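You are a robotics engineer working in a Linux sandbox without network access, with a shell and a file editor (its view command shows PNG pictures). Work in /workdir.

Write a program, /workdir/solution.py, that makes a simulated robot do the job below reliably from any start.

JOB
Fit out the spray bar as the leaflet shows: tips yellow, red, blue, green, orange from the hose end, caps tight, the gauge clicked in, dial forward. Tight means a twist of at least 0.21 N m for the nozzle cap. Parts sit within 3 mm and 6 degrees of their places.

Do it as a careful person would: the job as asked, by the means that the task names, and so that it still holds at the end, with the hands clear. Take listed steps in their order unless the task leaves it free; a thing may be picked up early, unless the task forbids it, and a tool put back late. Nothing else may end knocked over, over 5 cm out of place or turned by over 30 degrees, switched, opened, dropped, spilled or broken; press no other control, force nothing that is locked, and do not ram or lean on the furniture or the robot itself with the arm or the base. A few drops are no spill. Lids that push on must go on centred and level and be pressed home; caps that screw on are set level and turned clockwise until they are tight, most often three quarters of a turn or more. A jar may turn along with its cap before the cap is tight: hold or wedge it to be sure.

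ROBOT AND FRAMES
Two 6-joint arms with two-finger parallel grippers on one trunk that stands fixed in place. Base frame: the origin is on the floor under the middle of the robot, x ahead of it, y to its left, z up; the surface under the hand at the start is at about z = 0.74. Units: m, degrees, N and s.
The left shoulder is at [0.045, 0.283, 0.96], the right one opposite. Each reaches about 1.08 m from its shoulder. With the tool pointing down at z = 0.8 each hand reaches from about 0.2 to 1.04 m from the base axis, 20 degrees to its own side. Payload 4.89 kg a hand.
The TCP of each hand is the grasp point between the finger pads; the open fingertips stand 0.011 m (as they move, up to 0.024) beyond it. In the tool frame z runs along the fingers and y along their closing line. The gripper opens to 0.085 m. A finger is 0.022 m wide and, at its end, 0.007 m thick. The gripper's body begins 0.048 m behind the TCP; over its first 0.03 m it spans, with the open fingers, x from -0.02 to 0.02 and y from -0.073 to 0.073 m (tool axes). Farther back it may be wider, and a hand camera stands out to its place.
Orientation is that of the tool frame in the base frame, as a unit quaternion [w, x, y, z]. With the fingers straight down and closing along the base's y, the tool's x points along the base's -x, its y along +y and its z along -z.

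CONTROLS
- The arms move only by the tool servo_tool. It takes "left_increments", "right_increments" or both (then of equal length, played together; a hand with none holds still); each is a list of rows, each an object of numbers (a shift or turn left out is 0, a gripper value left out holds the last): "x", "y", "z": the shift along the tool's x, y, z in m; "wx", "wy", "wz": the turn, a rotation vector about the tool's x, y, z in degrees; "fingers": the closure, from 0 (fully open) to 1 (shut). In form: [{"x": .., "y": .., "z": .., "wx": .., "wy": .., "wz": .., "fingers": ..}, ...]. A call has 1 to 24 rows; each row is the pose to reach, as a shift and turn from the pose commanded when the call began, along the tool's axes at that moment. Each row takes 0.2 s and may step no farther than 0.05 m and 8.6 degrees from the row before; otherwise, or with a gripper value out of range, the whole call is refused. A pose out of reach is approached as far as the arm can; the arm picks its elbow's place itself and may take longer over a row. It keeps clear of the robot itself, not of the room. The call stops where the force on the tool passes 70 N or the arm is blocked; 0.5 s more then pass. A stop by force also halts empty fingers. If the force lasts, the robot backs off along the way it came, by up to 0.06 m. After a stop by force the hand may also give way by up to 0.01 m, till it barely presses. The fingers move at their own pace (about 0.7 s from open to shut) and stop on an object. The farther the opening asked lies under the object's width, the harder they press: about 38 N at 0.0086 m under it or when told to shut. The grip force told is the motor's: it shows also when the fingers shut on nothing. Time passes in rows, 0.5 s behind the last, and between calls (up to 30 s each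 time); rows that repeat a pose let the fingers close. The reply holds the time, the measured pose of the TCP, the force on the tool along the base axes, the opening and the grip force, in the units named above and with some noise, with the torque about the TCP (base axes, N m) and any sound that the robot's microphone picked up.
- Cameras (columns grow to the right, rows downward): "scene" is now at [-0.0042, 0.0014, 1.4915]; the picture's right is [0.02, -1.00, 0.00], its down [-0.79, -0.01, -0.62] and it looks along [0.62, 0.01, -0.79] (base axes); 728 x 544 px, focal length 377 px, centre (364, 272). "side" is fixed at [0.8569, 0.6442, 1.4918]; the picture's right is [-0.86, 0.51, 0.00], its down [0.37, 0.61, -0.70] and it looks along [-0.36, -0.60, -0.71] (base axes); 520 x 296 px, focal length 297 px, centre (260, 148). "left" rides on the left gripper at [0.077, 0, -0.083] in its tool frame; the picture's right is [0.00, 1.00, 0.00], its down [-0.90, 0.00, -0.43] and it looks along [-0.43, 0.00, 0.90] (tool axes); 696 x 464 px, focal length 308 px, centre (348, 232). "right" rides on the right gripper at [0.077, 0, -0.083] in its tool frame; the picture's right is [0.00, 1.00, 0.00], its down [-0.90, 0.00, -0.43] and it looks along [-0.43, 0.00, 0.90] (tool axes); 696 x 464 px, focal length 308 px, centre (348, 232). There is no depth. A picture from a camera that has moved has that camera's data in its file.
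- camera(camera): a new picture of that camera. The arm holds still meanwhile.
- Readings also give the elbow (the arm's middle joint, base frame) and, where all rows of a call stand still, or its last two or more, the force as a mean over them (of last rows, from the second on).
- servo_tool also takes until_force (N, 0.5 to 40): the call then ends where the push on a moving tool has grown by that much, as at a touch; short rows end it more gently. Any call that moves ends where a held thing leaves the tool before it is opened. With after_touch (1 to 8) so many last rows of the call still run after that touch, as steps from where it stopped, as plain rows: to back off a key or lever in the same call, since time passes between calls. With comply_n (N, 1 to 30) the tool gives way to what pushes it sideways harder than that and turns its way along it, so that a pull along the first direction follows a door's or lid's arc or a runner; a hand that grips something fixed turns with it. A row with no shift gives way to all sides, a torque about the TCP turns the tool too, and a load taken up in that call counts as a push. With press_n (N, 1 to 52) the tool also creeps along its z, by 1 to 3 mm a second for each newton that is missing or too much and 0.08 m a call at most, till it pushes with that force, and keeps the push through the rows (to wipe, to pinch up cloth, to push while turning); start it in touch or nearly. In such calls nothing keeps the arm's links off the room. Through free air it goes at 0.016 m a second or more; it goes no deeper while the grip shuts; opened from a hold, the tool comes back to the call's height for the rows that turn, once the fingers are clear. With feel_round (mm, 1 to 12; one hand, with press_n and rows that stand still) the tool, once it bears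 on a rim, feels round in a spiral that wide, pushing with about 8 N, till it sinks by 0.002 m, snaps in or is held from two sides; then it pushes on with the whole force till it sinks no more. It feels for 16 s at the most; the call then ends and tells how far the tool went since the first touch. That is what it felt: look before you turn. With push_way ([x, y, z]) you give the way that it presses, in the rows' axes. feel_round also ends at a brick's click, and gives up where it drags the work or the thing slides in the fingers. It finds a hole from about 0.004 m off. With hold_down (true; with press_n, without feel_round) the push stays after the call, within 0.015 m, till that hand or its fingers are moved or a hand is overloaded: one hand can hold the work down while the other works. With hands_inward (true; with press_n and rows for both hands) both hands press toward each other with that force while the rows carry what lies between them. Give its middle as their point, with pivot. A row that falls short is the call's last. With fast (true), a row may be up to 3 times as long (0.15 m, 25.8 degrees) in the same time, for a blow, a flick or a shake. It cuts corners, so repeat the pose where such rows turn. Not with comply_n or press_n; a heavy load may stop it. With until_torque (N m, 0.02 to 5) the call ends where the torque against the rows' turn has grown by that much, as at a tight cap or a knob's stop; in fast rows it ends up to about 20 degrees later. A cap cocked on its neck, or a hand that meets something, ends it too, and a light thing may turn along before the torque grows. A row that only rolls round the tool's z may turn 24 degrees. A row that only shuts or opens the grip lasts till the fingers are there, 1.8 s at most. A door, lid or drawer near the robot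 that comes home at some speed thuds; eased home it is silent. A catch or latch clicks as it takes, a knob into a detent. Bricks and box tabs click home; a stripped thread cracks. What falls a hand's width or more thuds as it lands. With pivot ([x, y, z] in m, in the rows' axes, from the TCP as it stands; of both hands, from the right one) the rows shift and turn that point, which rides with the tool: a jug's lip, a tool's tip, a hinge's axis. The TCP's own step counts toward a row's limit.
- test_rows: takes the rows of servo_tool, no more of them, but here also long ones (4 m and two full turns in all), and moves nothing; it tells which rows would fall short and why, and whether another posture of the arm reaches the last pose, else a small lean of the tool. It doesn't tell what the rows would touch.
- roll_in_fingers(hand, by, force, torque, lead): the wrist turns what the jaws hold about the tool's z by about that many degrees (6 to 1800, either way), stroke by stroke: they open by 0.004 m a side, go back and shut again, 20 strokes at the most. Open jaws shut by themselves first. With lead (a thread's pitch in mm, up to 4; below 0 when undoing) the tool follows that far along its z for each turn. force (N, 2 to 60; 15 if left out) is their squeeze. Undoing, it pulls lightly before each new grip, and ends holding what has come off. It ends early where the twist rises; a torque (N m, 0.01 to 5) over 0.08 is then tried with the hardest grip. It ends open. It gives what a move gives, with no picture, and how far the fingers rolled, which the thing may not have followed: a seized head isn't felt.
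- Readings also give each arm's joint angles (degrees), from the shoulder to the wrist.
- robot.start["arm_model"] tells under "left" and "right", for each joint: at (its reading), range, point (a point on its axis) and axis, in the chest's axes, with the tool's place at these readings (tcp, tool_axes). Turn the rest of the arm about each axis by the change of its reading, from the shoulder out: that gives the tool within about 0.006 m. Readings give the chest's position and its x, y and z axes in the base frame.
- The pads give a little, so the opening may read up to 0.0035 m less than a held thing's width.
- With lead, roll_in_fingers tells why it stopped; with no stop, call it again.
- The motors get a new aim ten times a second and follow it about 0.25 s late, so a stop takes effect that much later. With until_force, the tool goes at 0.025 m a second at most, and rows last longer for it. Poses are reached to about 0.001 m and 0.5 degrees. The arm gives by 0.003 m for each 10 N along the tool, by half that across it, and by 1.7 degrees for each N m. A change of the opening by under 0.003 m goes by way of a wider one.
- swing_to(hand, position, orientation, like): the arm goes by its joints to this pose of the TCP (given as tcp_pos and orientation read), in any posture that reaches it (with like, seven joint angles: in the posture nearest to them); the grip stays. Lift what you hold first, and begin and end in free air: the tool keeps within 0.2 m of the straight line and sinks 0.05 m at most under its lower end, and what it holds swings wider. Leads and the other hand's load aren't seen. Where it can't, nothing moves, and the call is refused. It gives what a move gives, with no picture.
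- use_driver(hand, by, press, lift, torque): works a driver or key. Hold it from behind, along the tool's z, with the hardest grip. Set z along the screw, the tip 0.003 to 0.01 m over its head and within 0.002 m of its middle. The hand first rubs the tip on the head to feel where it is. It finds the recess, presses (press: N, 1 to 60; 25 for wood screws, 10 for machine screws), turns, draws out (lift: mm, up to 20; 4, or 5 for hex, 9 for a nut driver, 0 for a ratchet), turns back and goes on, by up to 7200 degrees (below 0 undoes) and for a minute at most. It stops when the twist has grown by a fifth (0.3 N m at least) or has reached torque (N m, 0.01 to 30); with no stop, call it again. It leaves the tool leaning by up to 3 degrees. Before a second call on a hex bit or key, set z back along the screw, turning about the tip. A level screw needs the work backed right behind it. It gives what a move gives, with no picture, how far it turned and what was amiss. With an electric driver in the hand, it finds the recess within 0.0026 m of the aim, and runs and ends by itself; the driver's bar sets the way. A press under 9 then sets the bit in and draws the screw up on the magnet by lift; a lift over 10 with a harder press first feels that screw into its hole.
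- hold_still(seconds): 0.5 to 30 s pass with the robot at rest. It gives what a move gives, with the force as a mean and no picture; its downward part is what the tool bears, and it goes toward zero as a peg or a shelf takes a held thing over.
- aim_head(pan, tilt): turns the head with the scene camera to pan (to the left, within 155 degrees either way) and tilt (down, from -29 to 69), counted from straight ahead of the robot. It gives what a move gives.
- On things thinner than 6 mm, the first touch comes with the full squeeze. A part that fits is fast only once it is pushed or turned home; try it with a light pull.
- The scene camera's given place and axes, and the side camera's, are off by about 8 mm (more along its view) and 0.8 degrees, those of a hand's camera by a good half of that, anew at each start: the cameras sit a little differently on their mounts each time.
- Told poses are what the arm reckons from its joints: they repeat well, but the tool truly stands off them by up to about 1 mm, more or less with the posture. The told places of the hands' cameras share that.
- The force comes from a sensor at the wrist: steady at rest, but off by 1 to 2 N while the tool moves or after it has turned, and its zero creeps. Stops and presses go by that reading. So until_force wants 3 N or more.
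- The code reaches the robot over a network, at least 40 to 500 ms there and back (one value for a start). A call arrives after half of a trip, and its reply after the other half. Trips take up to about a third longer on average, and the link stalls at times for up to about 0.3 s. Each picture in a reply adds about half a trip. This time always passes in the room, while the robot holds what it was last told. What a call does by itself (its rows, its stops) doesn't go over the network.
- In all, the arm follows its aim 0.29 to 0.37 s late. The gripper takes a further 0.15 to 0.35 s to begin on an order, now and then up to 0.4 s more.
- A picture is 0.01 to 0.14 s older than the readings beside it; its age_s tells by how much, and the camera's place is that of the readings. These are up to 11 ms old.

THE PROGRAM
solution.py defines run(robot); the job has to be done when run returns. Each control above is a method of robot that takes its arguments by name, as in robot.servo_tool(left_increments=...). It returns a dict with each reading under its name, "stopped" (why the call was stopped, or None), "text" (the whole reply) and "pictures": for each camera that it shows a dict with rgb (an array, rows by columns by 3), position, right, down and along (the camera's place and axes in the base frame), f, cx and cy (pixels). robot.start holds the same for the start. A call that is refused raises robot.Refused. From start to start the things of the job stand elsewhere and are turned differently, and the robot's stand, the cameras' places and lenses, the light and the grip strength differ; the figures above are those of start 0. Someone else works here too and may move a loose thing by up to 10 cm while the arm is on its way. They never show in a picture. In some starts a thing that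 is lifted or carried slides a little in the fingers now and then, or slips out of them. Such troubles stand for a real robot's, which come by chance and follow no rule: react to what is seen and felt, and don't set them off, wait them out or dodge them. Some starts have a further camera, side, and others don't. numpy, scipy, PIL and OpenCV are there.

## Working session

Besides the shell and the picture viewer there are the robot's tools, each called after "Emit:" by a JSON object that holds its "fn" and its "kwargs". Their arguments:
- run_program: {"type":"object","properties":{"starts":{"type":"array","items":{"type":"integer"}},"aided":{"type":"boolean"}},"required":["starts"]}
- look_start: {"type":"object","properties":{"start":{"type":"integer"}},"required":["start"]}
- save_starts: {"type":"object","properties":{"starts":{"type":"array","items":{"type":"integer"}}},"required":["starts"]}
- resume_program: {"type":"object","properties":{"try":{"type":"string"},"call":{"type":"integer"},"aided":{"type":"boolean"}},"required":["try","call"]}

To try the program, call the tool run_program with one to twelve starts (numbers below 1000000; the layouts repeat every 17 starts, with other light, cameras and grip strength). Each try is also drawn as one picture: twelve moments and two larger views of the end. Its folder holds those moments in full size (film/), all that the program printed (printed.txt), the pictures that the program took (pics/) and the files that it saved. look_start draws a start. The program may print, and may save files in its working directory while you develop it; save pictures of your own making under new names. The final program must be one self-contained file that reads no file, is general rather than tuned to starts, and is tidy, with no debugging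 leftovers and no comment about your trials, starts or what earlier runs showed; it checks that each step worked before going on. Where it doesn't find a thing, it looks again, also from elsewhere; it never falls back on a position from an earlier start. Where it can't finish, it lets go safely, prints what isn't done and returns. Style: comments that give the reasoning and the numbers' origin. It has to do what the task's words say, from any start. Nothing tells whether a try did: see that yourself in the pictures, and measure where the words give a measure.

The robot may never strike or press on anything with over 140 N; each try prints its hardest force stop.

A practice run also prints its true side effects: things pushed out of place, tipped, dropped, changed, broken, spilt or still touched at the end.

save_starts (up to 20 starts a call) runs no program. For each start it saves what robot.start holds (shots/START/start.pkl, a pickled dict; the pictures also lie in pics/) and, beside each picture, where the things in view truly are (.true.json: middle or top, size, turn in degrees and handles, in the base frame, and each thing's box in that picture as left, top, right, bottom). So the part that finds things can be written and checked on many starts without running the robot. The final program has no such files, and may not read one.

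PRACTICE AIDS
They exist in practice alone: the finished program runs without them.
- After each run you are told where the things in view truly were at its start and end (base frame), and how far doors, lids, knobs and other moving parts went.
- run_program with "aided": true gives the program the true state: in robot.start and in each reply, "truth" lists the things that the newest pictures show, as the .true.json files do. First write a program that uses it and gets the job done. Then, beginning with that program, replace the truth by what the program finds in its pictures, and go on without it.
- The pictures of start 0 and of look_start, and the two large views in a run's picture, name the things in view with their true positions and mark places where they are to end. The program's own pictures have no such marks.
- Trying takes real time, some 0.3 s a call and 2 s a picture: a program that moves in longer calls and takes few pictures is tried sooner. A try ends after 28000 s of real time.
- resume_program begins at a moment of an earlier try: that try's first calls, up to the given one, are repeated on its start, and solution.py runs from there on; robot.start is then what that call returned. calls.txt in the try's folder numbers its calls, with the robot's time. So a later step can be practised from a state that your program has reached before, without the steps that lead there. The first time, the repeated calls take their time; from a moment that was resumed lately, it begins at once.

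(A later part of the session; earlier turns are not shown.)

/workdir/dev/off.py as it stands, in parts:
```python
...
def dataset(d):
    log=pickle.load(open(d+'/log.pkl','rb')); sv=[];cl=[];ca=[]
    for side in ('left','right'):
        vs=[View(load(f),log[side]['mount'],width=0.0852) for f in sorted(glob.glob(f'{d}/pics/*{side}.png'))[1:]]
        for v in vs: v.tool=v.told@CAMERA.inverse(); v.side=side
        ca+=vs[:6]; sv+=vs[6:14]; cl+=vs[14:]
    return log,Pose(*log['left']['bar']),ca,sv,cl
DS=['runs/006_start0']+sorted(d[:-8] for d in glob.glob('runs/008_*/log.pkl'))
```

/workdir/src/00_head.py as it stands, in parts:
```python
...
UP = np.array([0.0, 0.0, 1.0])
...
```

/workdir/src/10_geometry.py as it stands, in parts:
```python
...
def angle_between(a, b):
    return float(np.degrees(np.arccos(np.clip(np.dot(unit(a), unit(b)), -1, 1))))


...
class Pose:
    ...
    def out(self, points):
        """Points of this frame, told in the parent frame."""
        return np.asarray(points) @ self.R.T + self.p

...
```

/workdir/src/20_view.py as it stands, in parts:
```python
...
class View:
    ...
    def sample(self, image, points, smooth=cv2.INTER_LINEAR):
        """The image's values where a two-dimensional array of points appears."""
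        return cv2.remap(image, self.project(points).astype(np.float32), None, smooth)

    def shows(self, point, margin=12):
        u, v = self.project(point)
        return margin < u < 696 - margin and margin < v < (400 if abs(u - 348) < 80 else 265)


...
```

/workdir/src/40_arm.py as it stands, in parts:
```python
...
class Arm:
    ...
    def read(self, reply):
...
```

View /workdir/dev/sheet.png

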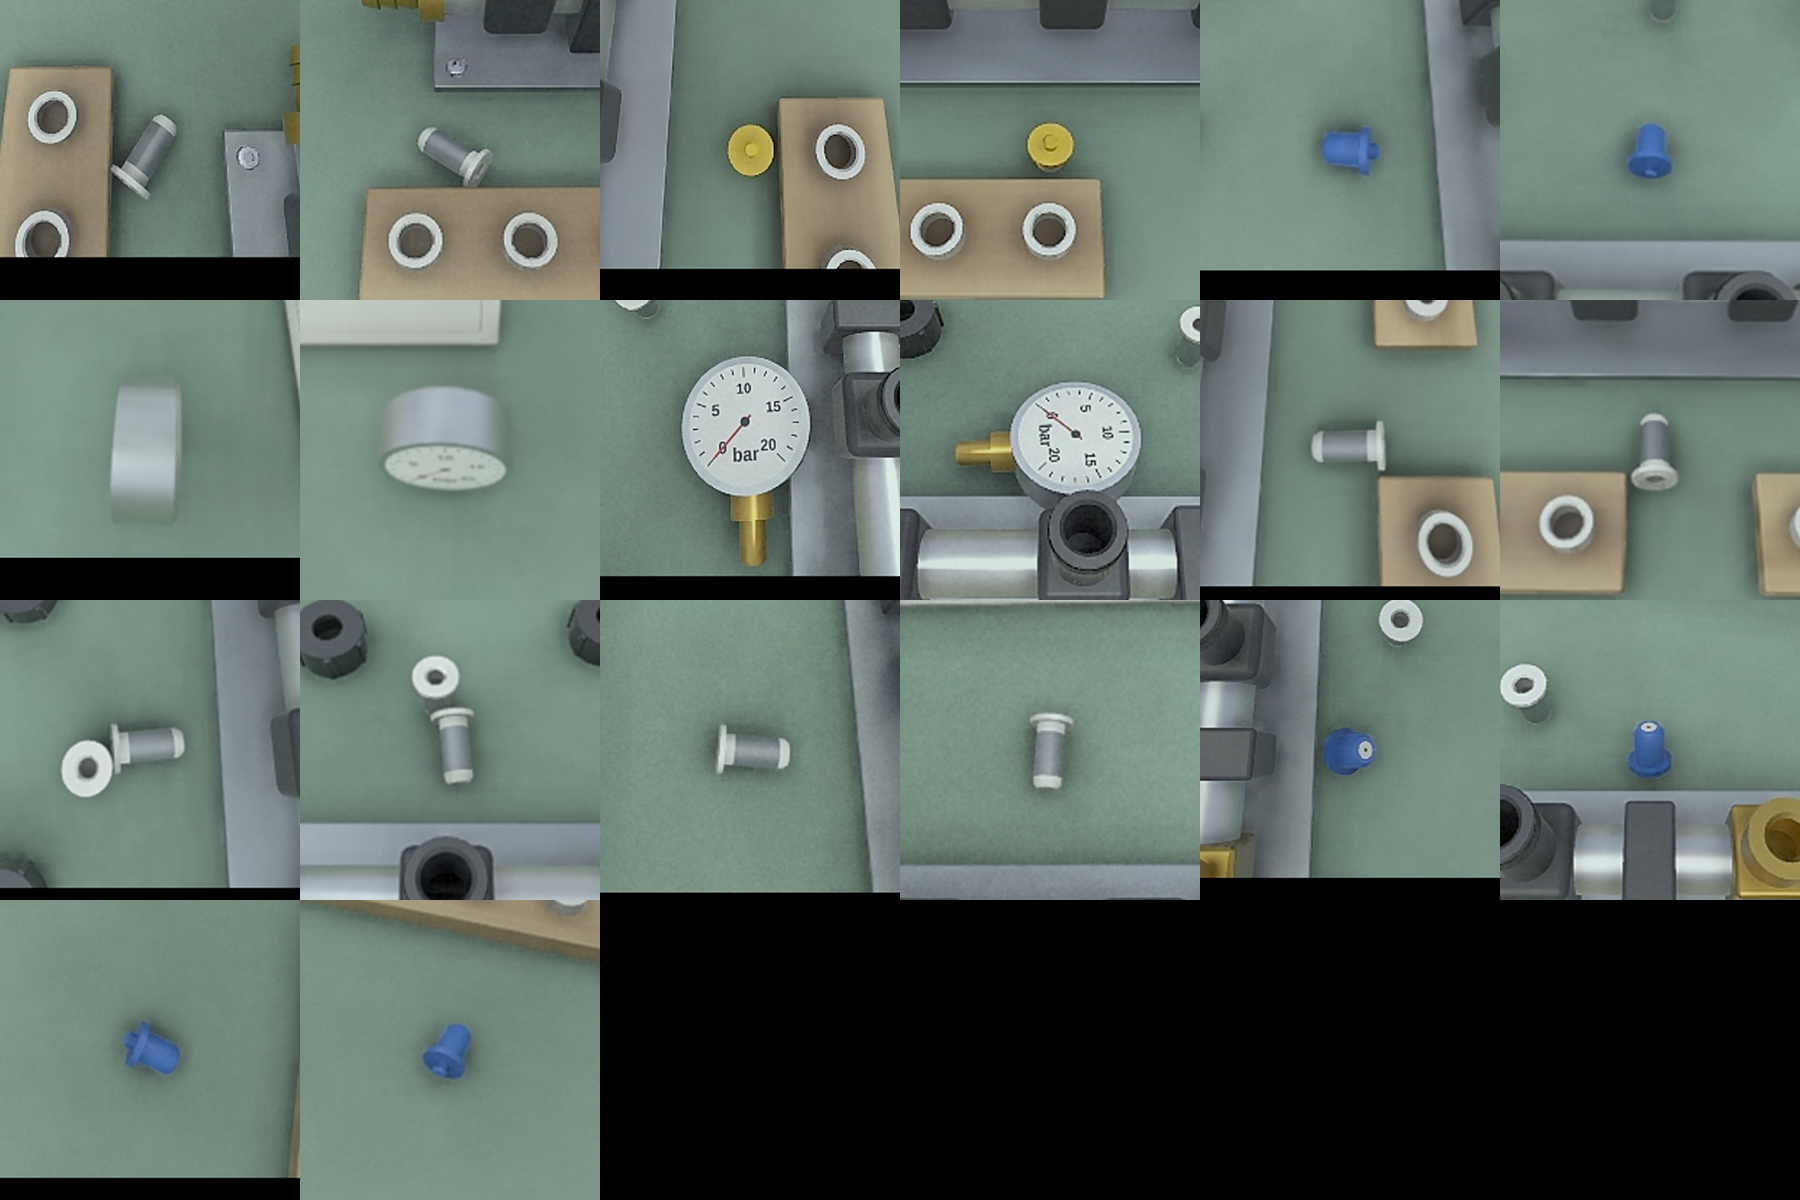

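```bash
cd /workdir; python3 - <<'E'
exec(open('/workdir/dev/off.py').read())
S={}
for d in DS:
    log,bar,ca,sv,cl=dataset(d)
    pts=[(t['name'].replace('nozzle ',''),np.array(t['centre'])+([0,0,-0.003] if 'tip' in t['name'] else 0)) for t in log['truth'] if 'tip' in t['name']]
    pts+=[('captop',np.array(t['centre'])+[0.0105,0,0.009]) for t in log['truth'] if 'cap' in t['name']]
    pts+=[('strtop',np.array(t['centre'])+[0.0062,0,0.014]) for t in log['truth'] if 'str' in t['name'] and not t['tilt']]
    pts+=[('mesh',np.array(t['centre'])) for t in log['truth'] if 'str' in t['name'] and t['tilt']]
    pts+=[('gaugetop',np.array(t['centre'])+[0,0,0.036]) for t in log['truth'] if 'gau' in t['name'] and not t['tilt']]
    pts+=[('brass',bar.out(p)) for p in ([0.214,0,0.066],[-0.172,0,0.04],[0.24,0,0.042])]+[('plate',bar.out([x,y,0.005])) for x in(-0.03,0.1) for y in(-0.027,)]+[('wood',bar.out([-0.11,-0.1,0.012])),('leaf',bar.out([0.05,0.26,0.1]))]+[('table',bar.out([x,y,0])) for x in(-0.45,-0.3,0.3,0.55) for y in (-0.3,-0.05,0.15)]
    for n,p in pts:
        for v in sv+cl:
            a=angle_between(v.pose.p-p,UP)
            if v.shows(p) and a<50 and ('tip' not in n or a>28): S.setdefault(n,[]).append(v.sample(v.rgb,p[None,None])[0,0])
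for n,c in S.items():
    c=np.float32(c); h=cv2.cvtColor(c[None],cv2.COLOR_RGB2HSV)[0]; h[:,0]=(h[:,0]+60)%360-60
    q=lambda x:np.percentile(x,[5,50,95]).round(2)
    print(n,len(c),'h',q(h[:,0]).round(),'s',q(h[:,1]),'v',q(h[:,2]),'min',q(c.min(1)),'neu',q((c[:,0]+c[:,2])/2/c[:,1]))
E
```

```text
yellow tip 58 h [48. 50. 54.] s [0.55 0.82 0.85] v [0.24 0.46 0.67] min [0.06 0.08 0.2 ] neu [0.65 0.68 0.79]
red tip 40 h [1. 3. 4.] s [0.68 0.75 0.77] v [0.3  0.39 0.47] min [0.08 0.1  0.12] neu [1.94 2.11 2.35]
blue tip 55 h [218. 219. 220.] s [0.7  0.75 0.8 ] v [0.34 0.43 0.55] min [0.08 0.11 0.17] neu [1.19 1.22 1.27]
green tip 45 h [136. 138. 142.] s [0.63 0.67 0.71] v [0.22 0.31 0.36] min [0.07 0.1  0.12] neu [0.4  0.43 0.47]
orange tip 54 h [23. 24. 26.] s [0.79 0.82 0.86] v [0.38 0.46 0.54] min [0.06 0.08 0.1 ] neu [1.11 1.15 1.19]
captop 335 h [182. 205. 215.] s [0.09 0.15 0.19] v [0.22 0.26 0.32] min [0.18 0.22 0.29] neu [0.95 0.99 1.01]
strtop 326 h [128. 158. 180.] s [0.05 0.07 0.12] v [0.66 0.8  0.9 ] min [0.6  0.75 0.84] neu [0.92 0.95 0.97]
gaugetop 76 h [178. 205. 213.] s [0.07 0.13 0.2 ] v [0.58 0.67 0.81] min [0.49 0.58 0.74] neu [0.96 0.99 1.01]
brass 197 h [43. 47. 56.] s [0.39 0.59 0.66] v [0.39 0.53 0.76] min [0.14 0.24 0.34] neu [0.78 0.81 0.84]
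plate 198 h [188. 203. 209.] s [0.1  0.16 0.2 ] v [0.36 0.48 0.73] min [0.3  0.41 0.64] neu [0.96 0.98 1.  ]
wood 71 h [35. 38. 55.] s [0.24 0.37 0.41] v [0.31 0.45 0.49] min [0.25 0.28 0.33] neu [0.88 0.95 0.97]
table 423 h [143. 147. 150.] s [0.21 0.23 0.24] v [0.42 0.48 0.52] min [0.33 0.36 0.41] neu [0.81 0.82 0.84]
mesh 47 h [183. 197. 204.] s [0.1  0.13 0.16] v [0.37 0.48 0.57] min [0.32 0.42 0.51] neu [0.95 0.97 0.98]
```

```bash
cd /workdir && ls -la . src dev runs && cat build.sh
```

```text
.:
total 60
drwxr-xr-x  8 agent agent  4096 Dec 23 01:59 .
drwxr-xr-x 22 root  root   4096 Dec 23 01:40 ..
-rwxr-xr-x  1 agent agent   223 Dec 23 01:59 build.sh
drwxr-xr-x  2 agent agent  4096 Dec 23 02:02 dev
drwxr-xr-x  2 agent agent  4096 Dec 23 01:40 pics
drwxr-xr-x 22 agent agent  4096 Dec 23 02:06 runs
drwxr-xr-x 19 agent agent  4096 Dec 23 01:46 shots
-rw-r--r--  1 agent agent 18167 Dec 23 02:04 solution.py
drwxr-xr-x  2 agent agent  4096 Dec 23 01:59 src
drwxr-xr-x  3 agent agent  4096 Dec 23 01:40 start0

dev:
total 1936
drwxr-xr-x 2 agent agent    4096 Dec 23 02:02 .
drwxr-xr-x 8 agent agent    4096 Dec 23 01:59 ..
-rw-r--r-- 1 agent agent    1914 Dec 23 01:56 ba.py
-rw-r--r-- 1 agent agent    2387 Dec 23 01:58 barf.py
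-rw-r--r-- 1 agent agent    2456 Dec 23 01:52 base.py
-rw-r--r-- 1 agent agent     293 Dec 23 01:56 cal0.pkl
-rw-r--r-- 1 agent agent    2704 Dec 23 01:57 circ.py
-rw-r--r-- 1 agent agent     833 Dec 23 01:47 lay.py
-rw-r--r-- 1 agent agent    1244 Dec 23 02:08 off.py
-rw-r--r-- 1 agent agent 1929804 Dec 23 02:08 sheet.png
-rw-r--r-- 1 agent agent    1870 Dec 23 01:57 sheet.py
-rw-r--r-- 1 agent agent     592 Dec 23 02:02 t.py
-rw-r--r-- 1 agent agent    2072 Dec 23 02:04 t_survey.py

runs:
total 88
drwxr-xr-x 22 agent agent 4096 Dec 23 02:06 .
drwxr-xr-x  8 agent agent 4096 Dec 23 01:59 ..
drwxr-xr-x  4 agent agent 4096 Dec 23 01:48 002_start0
drwxr-xr-x  4 agent agent 4096 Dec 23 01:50 003_start0
drwxr-xr-x  4 agent agent 4096 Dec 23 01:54 004_start0
drwxr-xr-x  4 agent agent 4096 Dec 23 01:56 005_start1
drwxr-xr-x  4 agent agent 4096 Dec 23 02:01 006_start0
drwxr-xr-x  4 agent agent 4096 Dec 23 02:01 006_start2
drwxr-xr-x  4 agent agent 4096 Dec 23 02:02 006_start4
drwxr-xr-x  4 agent agent 4096 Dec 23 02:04 007_start0
drwxr-xr-x  4 agent agent 4096 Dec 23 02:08 008_start10
drwxr-xr-x  4 agent agent 4096 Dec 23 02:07 008_start11
drwxr-xr-x  4 agent agent 4096 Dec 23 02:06 008_start12
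drwxr-xr-x  4 agent agent 4096 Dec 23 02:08 008_start13
drwxr-xr-x  4 agent agent 4096 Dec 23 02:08 008_start16
drwxr-xr-x  4 agent agent 4096 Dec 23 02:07 008_start19
drwxr-xr-x  4 agent agent 4096 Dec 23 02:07 008_start21
drwxr-xr-x  4 agent agent 4096 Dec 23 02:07 008_start3
drwxr-xr-x  4 agent agent 4096 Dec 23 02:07 008_start5
drwxr-xr-x  4 agent agent 4096 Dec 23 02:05 008_start6
drwxr-xr-x  4 agent agent 4096 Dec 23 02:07 008_start8
drwxr-xr-x  4 agent agent 4096 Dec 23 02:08 008_start9

src:
total 32
drwxr-xr-x 2 agent agent 4096 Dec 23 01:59 .
drwxr-xr-x 8 agent agent 4096 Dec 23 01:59 ..
-rw-r--r-- 1 agent agent  847 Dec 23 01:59 00_head.py
-rw-r--r-- 1 agent agent 2336 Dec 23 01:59 10_geometry.py
-rw-r--r-- 1 agent agent 9639 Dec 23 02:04 20_view.py
-rw-r--r-- 1 agent agent 3265 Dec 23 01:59 40_arm.py
#!/bin/bash
cd /workdir; python3 - "$@" <<'P'
import sys,glob
open('solution.py','w').write('\n\n\n'.join(open(f).read().strip('\n') for f in sorted(glob.glob('src/*.py'))+sys.argv[1:])+'\n')
P
python3 -c "import solution"
```

```bash
cd /workdir && cat src/00_head.py src/10_geometry.py src/20_view.py
```

```text
"""Fit out the spray bar."""
import itertools

import cv2
import numpy as np
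from scipy.optimize import least_squares
from scipy.spatial.transform import Rotation

MM = 0.001
UP = np.array([0.0, 0.0, 1.0])
TABLE_Z = 0.74

# The hand, in its tool frame, from the robot's data sheet.
TOOL_DOWN = np.diag([-1.0, 1.0, -1.0])
CAMERA_AT = np.array([0.077, 0.0, -0.083])
FULL_OPENING = 0.085

# The bar's frame has its origin on the table under the middle neck, x from the hose end to the
# gauge end and y towards the leaflet. All sizes of the kit were triangulated with the hand cameras.
NECK_X = np.array([-130, -65, 0, 65, 130]) * MM
NECK_TOP = 81 * MM
COUPLER_X = 205 * MM
COUPLER_TOP = 66 * MM
BORES = np.array([[x, 0, NECK_TOP] for x in NECK_X] + [[COUPLER_X, 0, COUPLER_TOP]])
BORE_RADIUS = 6.3 * MM
TABLE_COLOUR = np.float32([0.36, 0.47, 0.41])
# ---------------------------------------------------------------------------------------- geometry

def unit(v):
    return v / np.linalg.norm(v, axis=-1, keepdims=True)


def turn(vector):
    """Rotation matrix of a rotation vector in degrees."""
    return cv2.Rodrigues(np.radians(np.asarray(vector, float)))[0]


def turn_vector(matrix):
    return np.degrees(Rotation.from_matrix(matrix).as_rotvec())


def turn_between(a, b):
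    """The shortest rotation vector that takes direction a to direction b."""
    axis = np.cross(a, b)
    size = np.linalg.norm(axis)
    if size < 1e-9:
        axis = np.cross(a, np.eye(3)[np.argmin(np.abs(a))])
    return unit(axis) * np.degrees(np.arctan2(size, np.dot(a, b)))


def angle_between(a, b):
    return float(np.degrees(np.arccos(np.clip(np.dot(unit(a), unit(b)), -1, 1))))


def wrap(degrees):
    return (degrees + 180) % 360 - 180


def heading(degrees):
    a = np.radians(degrees)
    return np.stack([np.cos(a), np.sin(a), np.zeros_like(a)], -1)


def bearing(v):
    return float(np.degrees(np.arctan2(v[1], v[0])))


class Pose:
    """A frame: its origin p and its axes, the columns of R."""

    def __init__(self, p, R=np.eye(3)):
        self.p, self.R = np.array(p, float), R

    def __matmul__(self, other):
        return Pose(self.p + self.R @ other.p, self.R @ other.R)

    def inverse(self):
        return Pose(-self.R.T @ self.p, self.R.T)

    def out(self, points):
        """Points of this frame, told in the parent frame."""
        return np.asarray(points) @ self.R.T + self.p

    def into(self, points):
        """Points of the parent frame, told in this frame."""
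        return (np.asarray(points) - self.p) @ self.R

    def shifted(self, by):
        return Pose(self.p + by, self.R)


def level_pose(p, yaw):
    return Pose(p, turn([0, 0, yaw]))


def tool_axes(yaw, lean=(0, 0, 0)):
    """The tool pointing down, turned by yaw about the vertical and then leant by a rotation vector."""
    return turn(lean) @ turn([0, 0, yaw]) @ TOOL_DOWN


def yaw_and_lean(R):
    lean = turn_between(-UP, R[:, 2])
    return bearing(-turn(-lean) @ R[:, 0]), lean


def fingertip(width):
    """How far the fingertips stand beyond the TCP: they swing on 57 mm links, from 11 to 24 mm."""
    return np.sqrt(0.05715 ** 2 - (width / 2 - 0.0055) ** 2) - 0.0326
# ---------------------------------------------------------------------------------------- pictures

def mount_pose(mount):
    """A camera's true frame in its told one, from a shift in mm and a turn in degrees."""
    return Pose(mount[:3] * MM, turn(mount[3:]))


class View:
    """A picture with its camera's pose, its colours scaled so that the table always looks the same."""

    def __init__(self, picture, mount=np.zeros(6), tool=None, width=None):
        self.told = Pose(picture["position"], np.column_stack([picture[k] for k in ("right", "down", "along")]))
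        self.pose = self.told @ mount_pose(mount)
        self.tool, self.width = tool, width
        self.f = picture["f"]
        self.centre = np.array([picture["cx"], picture["cy"]]) - 0.5  # pixel centres are whole numbers
        rgb = np.asarray(picture["rgb"], np.float32) / 255
        hue, sat, val = cv2.split(cv2.cvtColor(cv2.blur(rgb, (5, 5)), cv2.COLOR_RGB2HSV))
        table = (hue > 90) & (hue < 190) & (sat > 0.08) & (sat < 0.45) & (val > 0.15)
        if table.mean() > 0.02:
            rgb = rgb * (TABLE_COLOUR / np.median(rgb[table], axis=0))
        self.rgb = rgb
        self.grey = rgb.mean(axis=2)
        self.hue, self.sat, self.val = cv2.split(cv2.cvtColor(rgb, cv2.COLOR_RGB2HSV))

    def project(self, points, pose=None):
        q = (pose or self.pose).into(points)
        return self.centre + self.f * q[..., :2] / np.maximum(q[..., 2:], 1e-3)

    def ray(self, pixels):
        n = (np.asarray(pixels, float) - self.centre) / self.f
        return unit(np.concatenate([n, np.ones_like(n[..., :1])], -1) @ self.pose.R.T)

    def at_height(self, pixels, z):
        d = self.ray(pixels)
        return self.pose.p + d * (z - self.pose.p[2]) / np.minimum(d[..., 2:], -1e-3)

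    def pixel_size(self, point):
        return self.pose.into(point)[2] / self.f

    def sample(self, image, points, smooth=cv2.INTER_LINEAR):
        """The image's values where a two-dimensional array of points appears."""
        return cv2.remap(image, self.project(points).astype(np.float32), None, smooth)

    def shows(self, point, margin=12):
        u, v = self.project(point)
        return margin < u < 696 - margin and margin < v < (400 if abs(u - 348) < 80 else 265)


def find_circle(view, image, centre, radius, search):
    """A level circle outside which the image is higher than inside.

    Returns its centre at the given height, its radius and the contrast of its weaker stretches.
    """
    px = view.pixel_size(centre)
    out = heading(np.arange(0, 360, 9.0))
    steps = np.arange(-search, search + px / 2, 0.7 * px)
    tried = centre + np.stack(np.meshgrid(steps, steps, [0]), -1).reshape(-1, 1, 3)
    rise = (view.sample(image, tried + out * (radius + 1.3 * px))
            - view.sample(image, tried + out * (radius - 1.3 * px)))
    # Leaving out the strongest stretches keeps a single bright edge from passing for a circle.
    contrast = np.sort(rise, axis=1)[:, :28].mean(axis=1)
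    centre = tried[contrast.argmax(), 0]
    across = np.linspace(-2.5, 2.5, 21)
    between = (across[1:] + across[:-1]) / 2
    design = np.c_[out[:, :2], np.ones(len(out))]
    for _ in range(3):
        profile = view.sample(image, centre + out[:, None] * (radius + across * px)[:, None], cv2.INTER_CUBIC)
        slope = np.maximum(np.diff(profile, axis=1), 0) ** 2 * np.exp(-between ** 2 / 8) + 1e-12
        edge = (slope * between).sum(axis=1) / slope.sum(axis=1)
        weight = np.ones(len(out))
        for _ in range(4):
            fit = np.linalg.lstsq(design * weight[:, None], edge * weight, rcond=None)[0]
            weight = 1 / np.hypot(1, (edge - design @ fit) / 0.4)
        centre = centre + np.array([fit[0], fit[1], 0]) * px
        radius += fit[2] * px
    return centre, radius, float(contrast.max())


def find_bar_roughly(view):
    """The bar's frame to about 2 cm, from its two brass ends and the black necks between them."""
    brass = (view.hue > 33) & (view.hue < 62) & (view.sat > 0.5) & (view.val > 0.2)
    _, _, stats, middles = cv2.connectedComponentsWithStats(brass.astype(np.uint8))
    ends = view.at_height(middles[1:][stats[1:, cv2.CC_STAT_AREA] >= 5], TABLE_Z + 0.032)
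    ends = ends[(ends[:, 0] > 0.3) & (ends[:, 0] < 1.05) & (np.abs(ends[:, 1]) < 0.8)]
    brass = cv2.GaussianBlur(brass.astype(np.float32), (0, 0), 1)
    black = cv2.GaussianBlur(np.clip((0.33 - view.val) / 0.12, 0, 1), (0, 0), 1)
    evidence = [(black, NECK_X, 0.03), (black, NECK_X, 0.072), (-black, NECK_X, 0.11),
                (-black, [-0.152, -0.032, 0.032, 0.097], 0.035),
                (brass, [-0.188, -0.172, 0.24], 0.03), (brass, [COUPLER_X], 0.06)]
    shifts = np.arange(-0.021, 0.022, 0.003)
    best, bar = 2.2, None  # a perfect match scores 4
    for hose, far_end in itertools.permutations(ends, 2):
        if abs(np.linalg.norm(far_end - hose) - 0.395) > 0.04:
            continue
        middle = hose + 0.46 * (far_end - hose)
        grid = np.stack(np.meshgrid(middle[0] + shifts, middle[1] + shifts, [TABLE_Z],
                                    bearing(far_end - hose) + np.arange(-5, 5.1, 0.5)), -1).reshape(-1, 1, 4)
        score = sum(view.sample(image, grid[..., :3] + heading(grid[..., 3]) * np.array(xs)[:, None] + z * UP).mean(1)
                    for image, xs, z in evidence)
        if score.max() > best:
            best, found = score.max(), grid[score.argmax(), 0]
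            bar = level_pose(found[:3], found[3])
    return bar


def find_bores(view, bar, search, yaw_search):
    """Where the bores of the necks and the coupler appear in a view, as (number, pixel) pairs."""
    bores = bar.out(BORES)
    seen = [i for i, p in enumerate(bores) if view.shows(p) and angle_between(view.pose.p - p, UP) < 48]
    necks = [i for i in seen if i < len(NECK_X)]
    if len(necks) < 2:
        return []
    # The bores are the blackest spots of the bar, so the row of them is matched as a whole first.
    darkness = -cv2.GaussianBlur(np.log(view.grey + 0.03), (0, 0), 3 * MM / view.pixel_size(bores[necks[0]]))
    shifts = np.arange(-search, search + MM, 1.5 * MM)
    grid = np.stack(np.meshgrid(shifts, shifts, [0], np.arange(-yaw_search, yaw_search + 0.1, 0.5)), -1)
    grid = grid.reshape(-1, 1, 4)
    arms = BORES[:, :1] - NECK_X[necks].mean()
    rows = bores + grid[..., :3] + np.radians(grid[..., 3:]) * arms * bar.R[:, 1]
    row = rows[view.sample(darkness, rows[:, necks]).sum(axis=1).argmax()]
    found = []
    for i in seen:
        centre, radius, contrast = find_circle(view, view.grey, row[i], BORE_RADIUS, 3.5 * MM)
        if contrast > 0.04 and abs(radius - BORE_RADIUS) < 0.6 * MM:
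            found.append((i, view.project(centre)))
    return found


def find_pad_edges(views):
    """Points on the open pads' end edges (tool frame), where they appear, and the edges' normals there."""
    view = views[0]
    # The fingers stay put in the picture while the background changes, so the median shows them cleanly.
    image = np.median([v.grey for v in views], axis=0).astype(np.float32)
    half, end = view.width / 2, fingertip(view.width)
    points, outward = [], []
    for side in (-1, 1):
        points += [[x, side * half, end] for x in np.linspace(-7, 7, 8) * MM]
        points += [[-11 * MM, side * half, end - z] for z in np.linspace(6, 34, 8) * MM]
        outward += [[0, -side * MM, 0]] * 16
    points = np.array(points)
    pixels = view.project(view.tool.out(points))
    along = unit(np.repeat(pixels[7::8] - pixels[::8], 8, axis=0))
    normals = along[:, ::-1] * [1, -1]
    normals *= np.sign(((view.project(view.tool.out(points + outward)) - pixels) * normals).sum(1, keepdims=True))
    steps = np.arange(-7, 7.1, 0.25)
    profile = cv2.remap(image, (pixels[:, None] + normals[:, None] * steps[:, None]).astype(np.float32),
                        None, cv2.INTER_CUBIC)
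    slope = np.maximum(np.gradient(profile, axis=1), 0) ** 4 + 1e-15
    return points, pixels + normals * ((slope * steps).sum(1) / slope.sum(1))[:, None], normals


def calibrate(views, bar):
    """Fit a hand camera's mount and the bar's frame together to views of the bar from several sides.

    Returns both and the median error in pixels, or None if too few bores were seen.
    """
    def errors(x, sightings, pads):
        mount, bores = mount_pose(x[:6]), level_pose(x[6:9] * MM, x[9]).out(BORES)
        bores[:, 2] += BORES[:, 0] * np.radians(x[10]) - 0.3 * MM  # the dark edge lies down the chamfer
        out = [view.project(bores[i], view.told @ mount) - pixel for view, i, pixel in sightings]
        if pads:
            points, pixels, normals = pads
            seen = views[0].project(views[0].tool.out(points), views[0].told @ mount)
            out.append(0.7 * ((seen - pixels) * normals).sum(axis=1))
        return np.concatenate(out + [x[:3] * 0.03, x[3:6] * 0.3, x[10:] * 2])

    x = np.r_[np.zeros(6), bar.p / MM, bearing(bar.R[:, 0]), 0]
    for search, yaw_search, with_pads in ((27 * MM, 5, False), (6 * MM, 1, False), (2 * MM, 0, True)):
        sightings = [(view, i, pixel) for view in views for i, pixel in find_bores(view, bar, search, yaw_search)]
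        if len(sightings) < 2 * len(views):
            return None
        pads = find_pad_edges(views) if with_pads else None
        for scale in (5, 0.5):
            x = least_squares(errors, x, loss="cauchy", f_scale=scale, args=(sightings, pads)).x
        bar = level_pose(x[6:9] * MM, x[9])
        for view in views:
            view.pose = view.told @ mount_pose(x[:6])
    return x[:6], bar, float(np.median(np.abs(errors(x, sightings, None))))
```

```bash
cd /workdir && cat src/40_arm.py dev/t_survey.py dev/off.py dev/lay.py
```

```text
# -------------------------------------------------------------------------------------------- arms

class Arm:
    """One arm: its readings, its kinematics and its plain moves."""

    def __init__(self, robot, side):
        self.robot, self.side = robot, side
        self.sign = 1 if side == "left" else -1
        start = robot.start
        self.shoulder = np.array(start["chest position"]) + start["arm_model"][side]["point"][0]
        self.mount = np.zeros(6)
        self.read(start)

    def read(self, reply):
        w, x, y, z = reply[self.side + "_orientation"]
        self.pose = Pose(reply[self.side + "_tcp_pos"], Rotation.from_quat([x, y, z, w]).as_matrix())
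        self.width = reply[self.side + "_width"]
        self.grip_force = reply[self.side + "_grip_force"]
        self.force = np.array(reply[self.side + "_contact_force"])
        self.moment = np.array(reply[self.side + "_moment"])
        return reply

    def azimuth(self, wrist):
        """The bearing of the arm's plane; the wrist stands 0.127 m to the inner side of it."""
        reach = (wrist - self.shoulder)[:2]
        return bearing(reach) + self.sign * np.degrees(np.arcsin(min(1, 0.127 / np.linalg.norm(reach))))

    def line(self, start, goal, step=0.045, turn_step=8.0):
        """Poses from start to goal; the hand turns the way that keeps its last joint off its stops."""
        ends = []
        for pose in (start, goal):
            yaw, lean = yaw_and_lean(pose.R)
            azimuth = self.azimuth(pose.out([0, 0, -0.242]))
            ends.append(np.r_[pose.p, azimuth + wrap(yaw - azimuth), lean])
        change = ends[1] - ends[0]
        count = max(1, int(np.ceil(max(np.linalg.norm(change[:3]) / step,
                                       (abs(change[3]) + np.linalg.norm(change[4:])) / turn_step))))
        return [Pose(x[:3], tool_axes(x[3], x[4:])) for x in np.linspace(*ends, count + 1)[1:]]

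    def rows(self, poses):
        steps = [self.pose.inverse() @ pose for pose in poses]
        return [dict(zip(("x", "y", "z", "wx", "wy", "wz"), map(float, np.r_[s.p, turn_vector(s.R)]))) for s in steps]

    def servo(self, rows, **options):
        return self.read(self.robot.servo_tool(**{self.side + "_increments": rows}, **options))

    def go(self, goal, step=0.045, width=None, **options):
        """Move along a straight line; returns the last reply."""
        for _ in range(8):
            poses = self.line(self.pose, goal, step)
            rows = self.rows(poses[:22])  # 22 rows turn less than half a turn, as a rotation vector must
            if width is not None:
                rows[0]["fingers"] = closure(width)
            reply = self.servo(rows, **options)
            if reply["stopped"] or len(rows) == len(poses):
                break
        return reply

    def grip(self, width):
        return self.servo([{"fingers": closure(width)}])

    def look(self):
        reply = self.robot.camera(camera=self.side)
        view = View(reply["pictures"][self.side], self.mount, None, self.width)
        view.tool = view.told @ CAMERA.inverse()
        return view


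def closure(width):
    return float(np.clip(1 - width / FULL_OPENING, 0, 1))

CAMERA = Pose(CAMERA_AT, turn([0, -25.5, 0]) @ turn([0, 0, 90]))
import pickle
np.set_printoptions(suppress=True,linewidth=200)
def camera_pose(target, distance, R):
    return Pose(target - R @ (CAMERA.R[:, 2] * distance + CAMERA_AT), R)

def run(robot):
    arms = [Arm(robot, "left"), Arm(robot, "right")]
    log = {'truth': robot.start.get('truth')}
    def park(a): a.go(Pose([0.45, 0.58 * a.sign, 1.1], TOOL_DOWN))
    for a in arms: park(a)
    pic = robot.camera(camera="scene")
    bar0 = find_bar_roughly(View(pic["pictures"]["scene"]))
    for a in arms:
        target = bar0.out([0.04 - 0.06 * a.sign, 0, NECK_TOP])
        views = []; rel = []
        for yaw, lean, dist in ((0, 0, 0.24), (80, 0, 0.22), (0, 20, 0.22), (-90, 25, 0.24), (-90, 0, 0.22), (-160, 0, 0.24)):
            R = tool_axes(yaw * a.sign, [-lean * a.sign, 0, 0])
            g = camera_pose(target, dist, R); a.go(g)
            if np.linalg.norm(a.pose.p - g.p) > 0.004: print('short', yaw, a.pose.p - g.p)
            views.append(a.look()); rel.append((a.pose.inverse() @ views[-1].told).p * 1000)
        
        a.mount, bar, e = calibrate(views, bar0)
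        for u in (0.04 - 0.11 * a.sign, 0.04 - 0.33 * a.sign):
            for v in (0.09, -0.03, -0.16, -0.29)[::1 if abs(u - 0.04) < 0.2 else -1]:
                g = Pose(bar.out([u, v, 0.33]) - TOOL_DOWN @ CAMERA_AT, TOOL_DOWN); d = (g.p - a.shoulder) * [1, 1, 0]; g.p -= unit(d) * max(0, np.linalg.norm(d) - 0.86); a.go(g)
                if np.linalg.norm(a.pose.p - g.p) > 0.004: print('short', u, v, a.pose.p - g.p)
                views.append(a.look())
        for t in log['truth']:
            if (t['tilt'] or 'gauge' in t['name']) and (t['centre'][1] > 0) == (a.sign > 0):
                c = np.array(t['centre']); c[2] = 0.87
                a.go(Pose(c + [0, 0, 0.05], TOOL_DOWN))
                for yaw, off in ((-90 * a.sign, 1), (-90 * a.sign, 0), (0, 0)):
                    R = tool_axes(yaw); a.go(Pose(c - R[:, 0] * 0.077 * off, R)); a.look()
        log[a.side] = dict(mount=a.mount, bar=(bar.p, bar.R))
        park(a)
    pickle.dump(log, open('log.pkl', 'wb'))
import sys; sys.path.insert(0,'/workdir/dev'); sys.path.insert(0,'/workdir')
import glob,pickle,json
from sheet import load,sheet
exec('\n'.join(open(f).read() for f in sorted(glob.glob('/workdir/src/*.py'))))
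np.set_printoptions(suppress=True,linewidth=200)
def show(v,gam=0.7): return (255*np.clip(v.rgb[:,:,::-1],0,1)**gam).astype(np.uint8).copy()
def zoomv(v,P,r,size=300,gam=0.7,lines=(),img=None):
    c=v.project(P); k=size/2/(r/v.pixel_size(P)); M=np.array([[-k,0,size/2+k*c[0]],[0,-k,size/2+k*c[1]]])
    im=cv2.warpAffine(show(v,gam) if img is None else img,M,(size,size),flags=cv2.INTER_CUBIC)
    for L in lines:
        q=v.project(np.array(L))@M[:,:2].T+M[:,2]; cv2.polylines(im,[np.round(q*16).astype(np.int32)],True,(255,0,255),1,cv2.LINE_AA,4)
    return im
def dataset(d):
    log=pickle.load(open(d+'/log.pkl','rb')); sv=[];cl=[];ca=[]
    for side in ('left','right'):
        vs=[View(load(f),log[side]['mount'],width=0.0852) for f in sorted(glob.glob(f'{d}/pics/*{side}.png'))[1:]]
        for v in vs: v.tool=v.told@CAMERA.inverse(); v.side=side
        ca+=vs[:6]; sv+=vs[6:14]; cl+=vs[14:]
    return log,Pose(*log['left']['bar']),ca,sv,cl
DS=['runs/006_start0']+sorted(d[:-8] for d in glob.glob('runs/008_*/log.pkl'))
import json,glob,pickle,numpy as np,cv2
for s in range(17):
    T={}
    for f in glob.glob(f'shots/{s}/pics/*.true.json'):
        for t in json.load(open(f))['things']:
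            T[(t['name'],tuple(t['centre']))]=t
    d=pickle.load(open(f'shots/{s}/start.pkl','rb'))
    print('--',s,len(T),list(d['pictures']),d['chest position'],d['left_tcp_pos'],d['right_tcp_pos'],d['head pan, tilt'],[(p['f'],p['rgb'].shape[:2]) for p in d['pictures'].values()][:3])
    o=[]
    for k,t in sorted(T.items()):
        n=t['name'].replace('nozzle ','').replace('pressure ','')[:3]
        o.append(f"{n}({t['centre'][0]:.2f},{t['centre'][1]:.2f}"+(f",{t['centre'][2]},y{t['yaw']:.0f}" if n=='gau' else '')+(f",T{t['tilt']}" if t['tilt'] else '')+")")
    print(' '.join(o))
    print({(t['name'][-3:],tuple(t['size'])) for t in T.values()})
```

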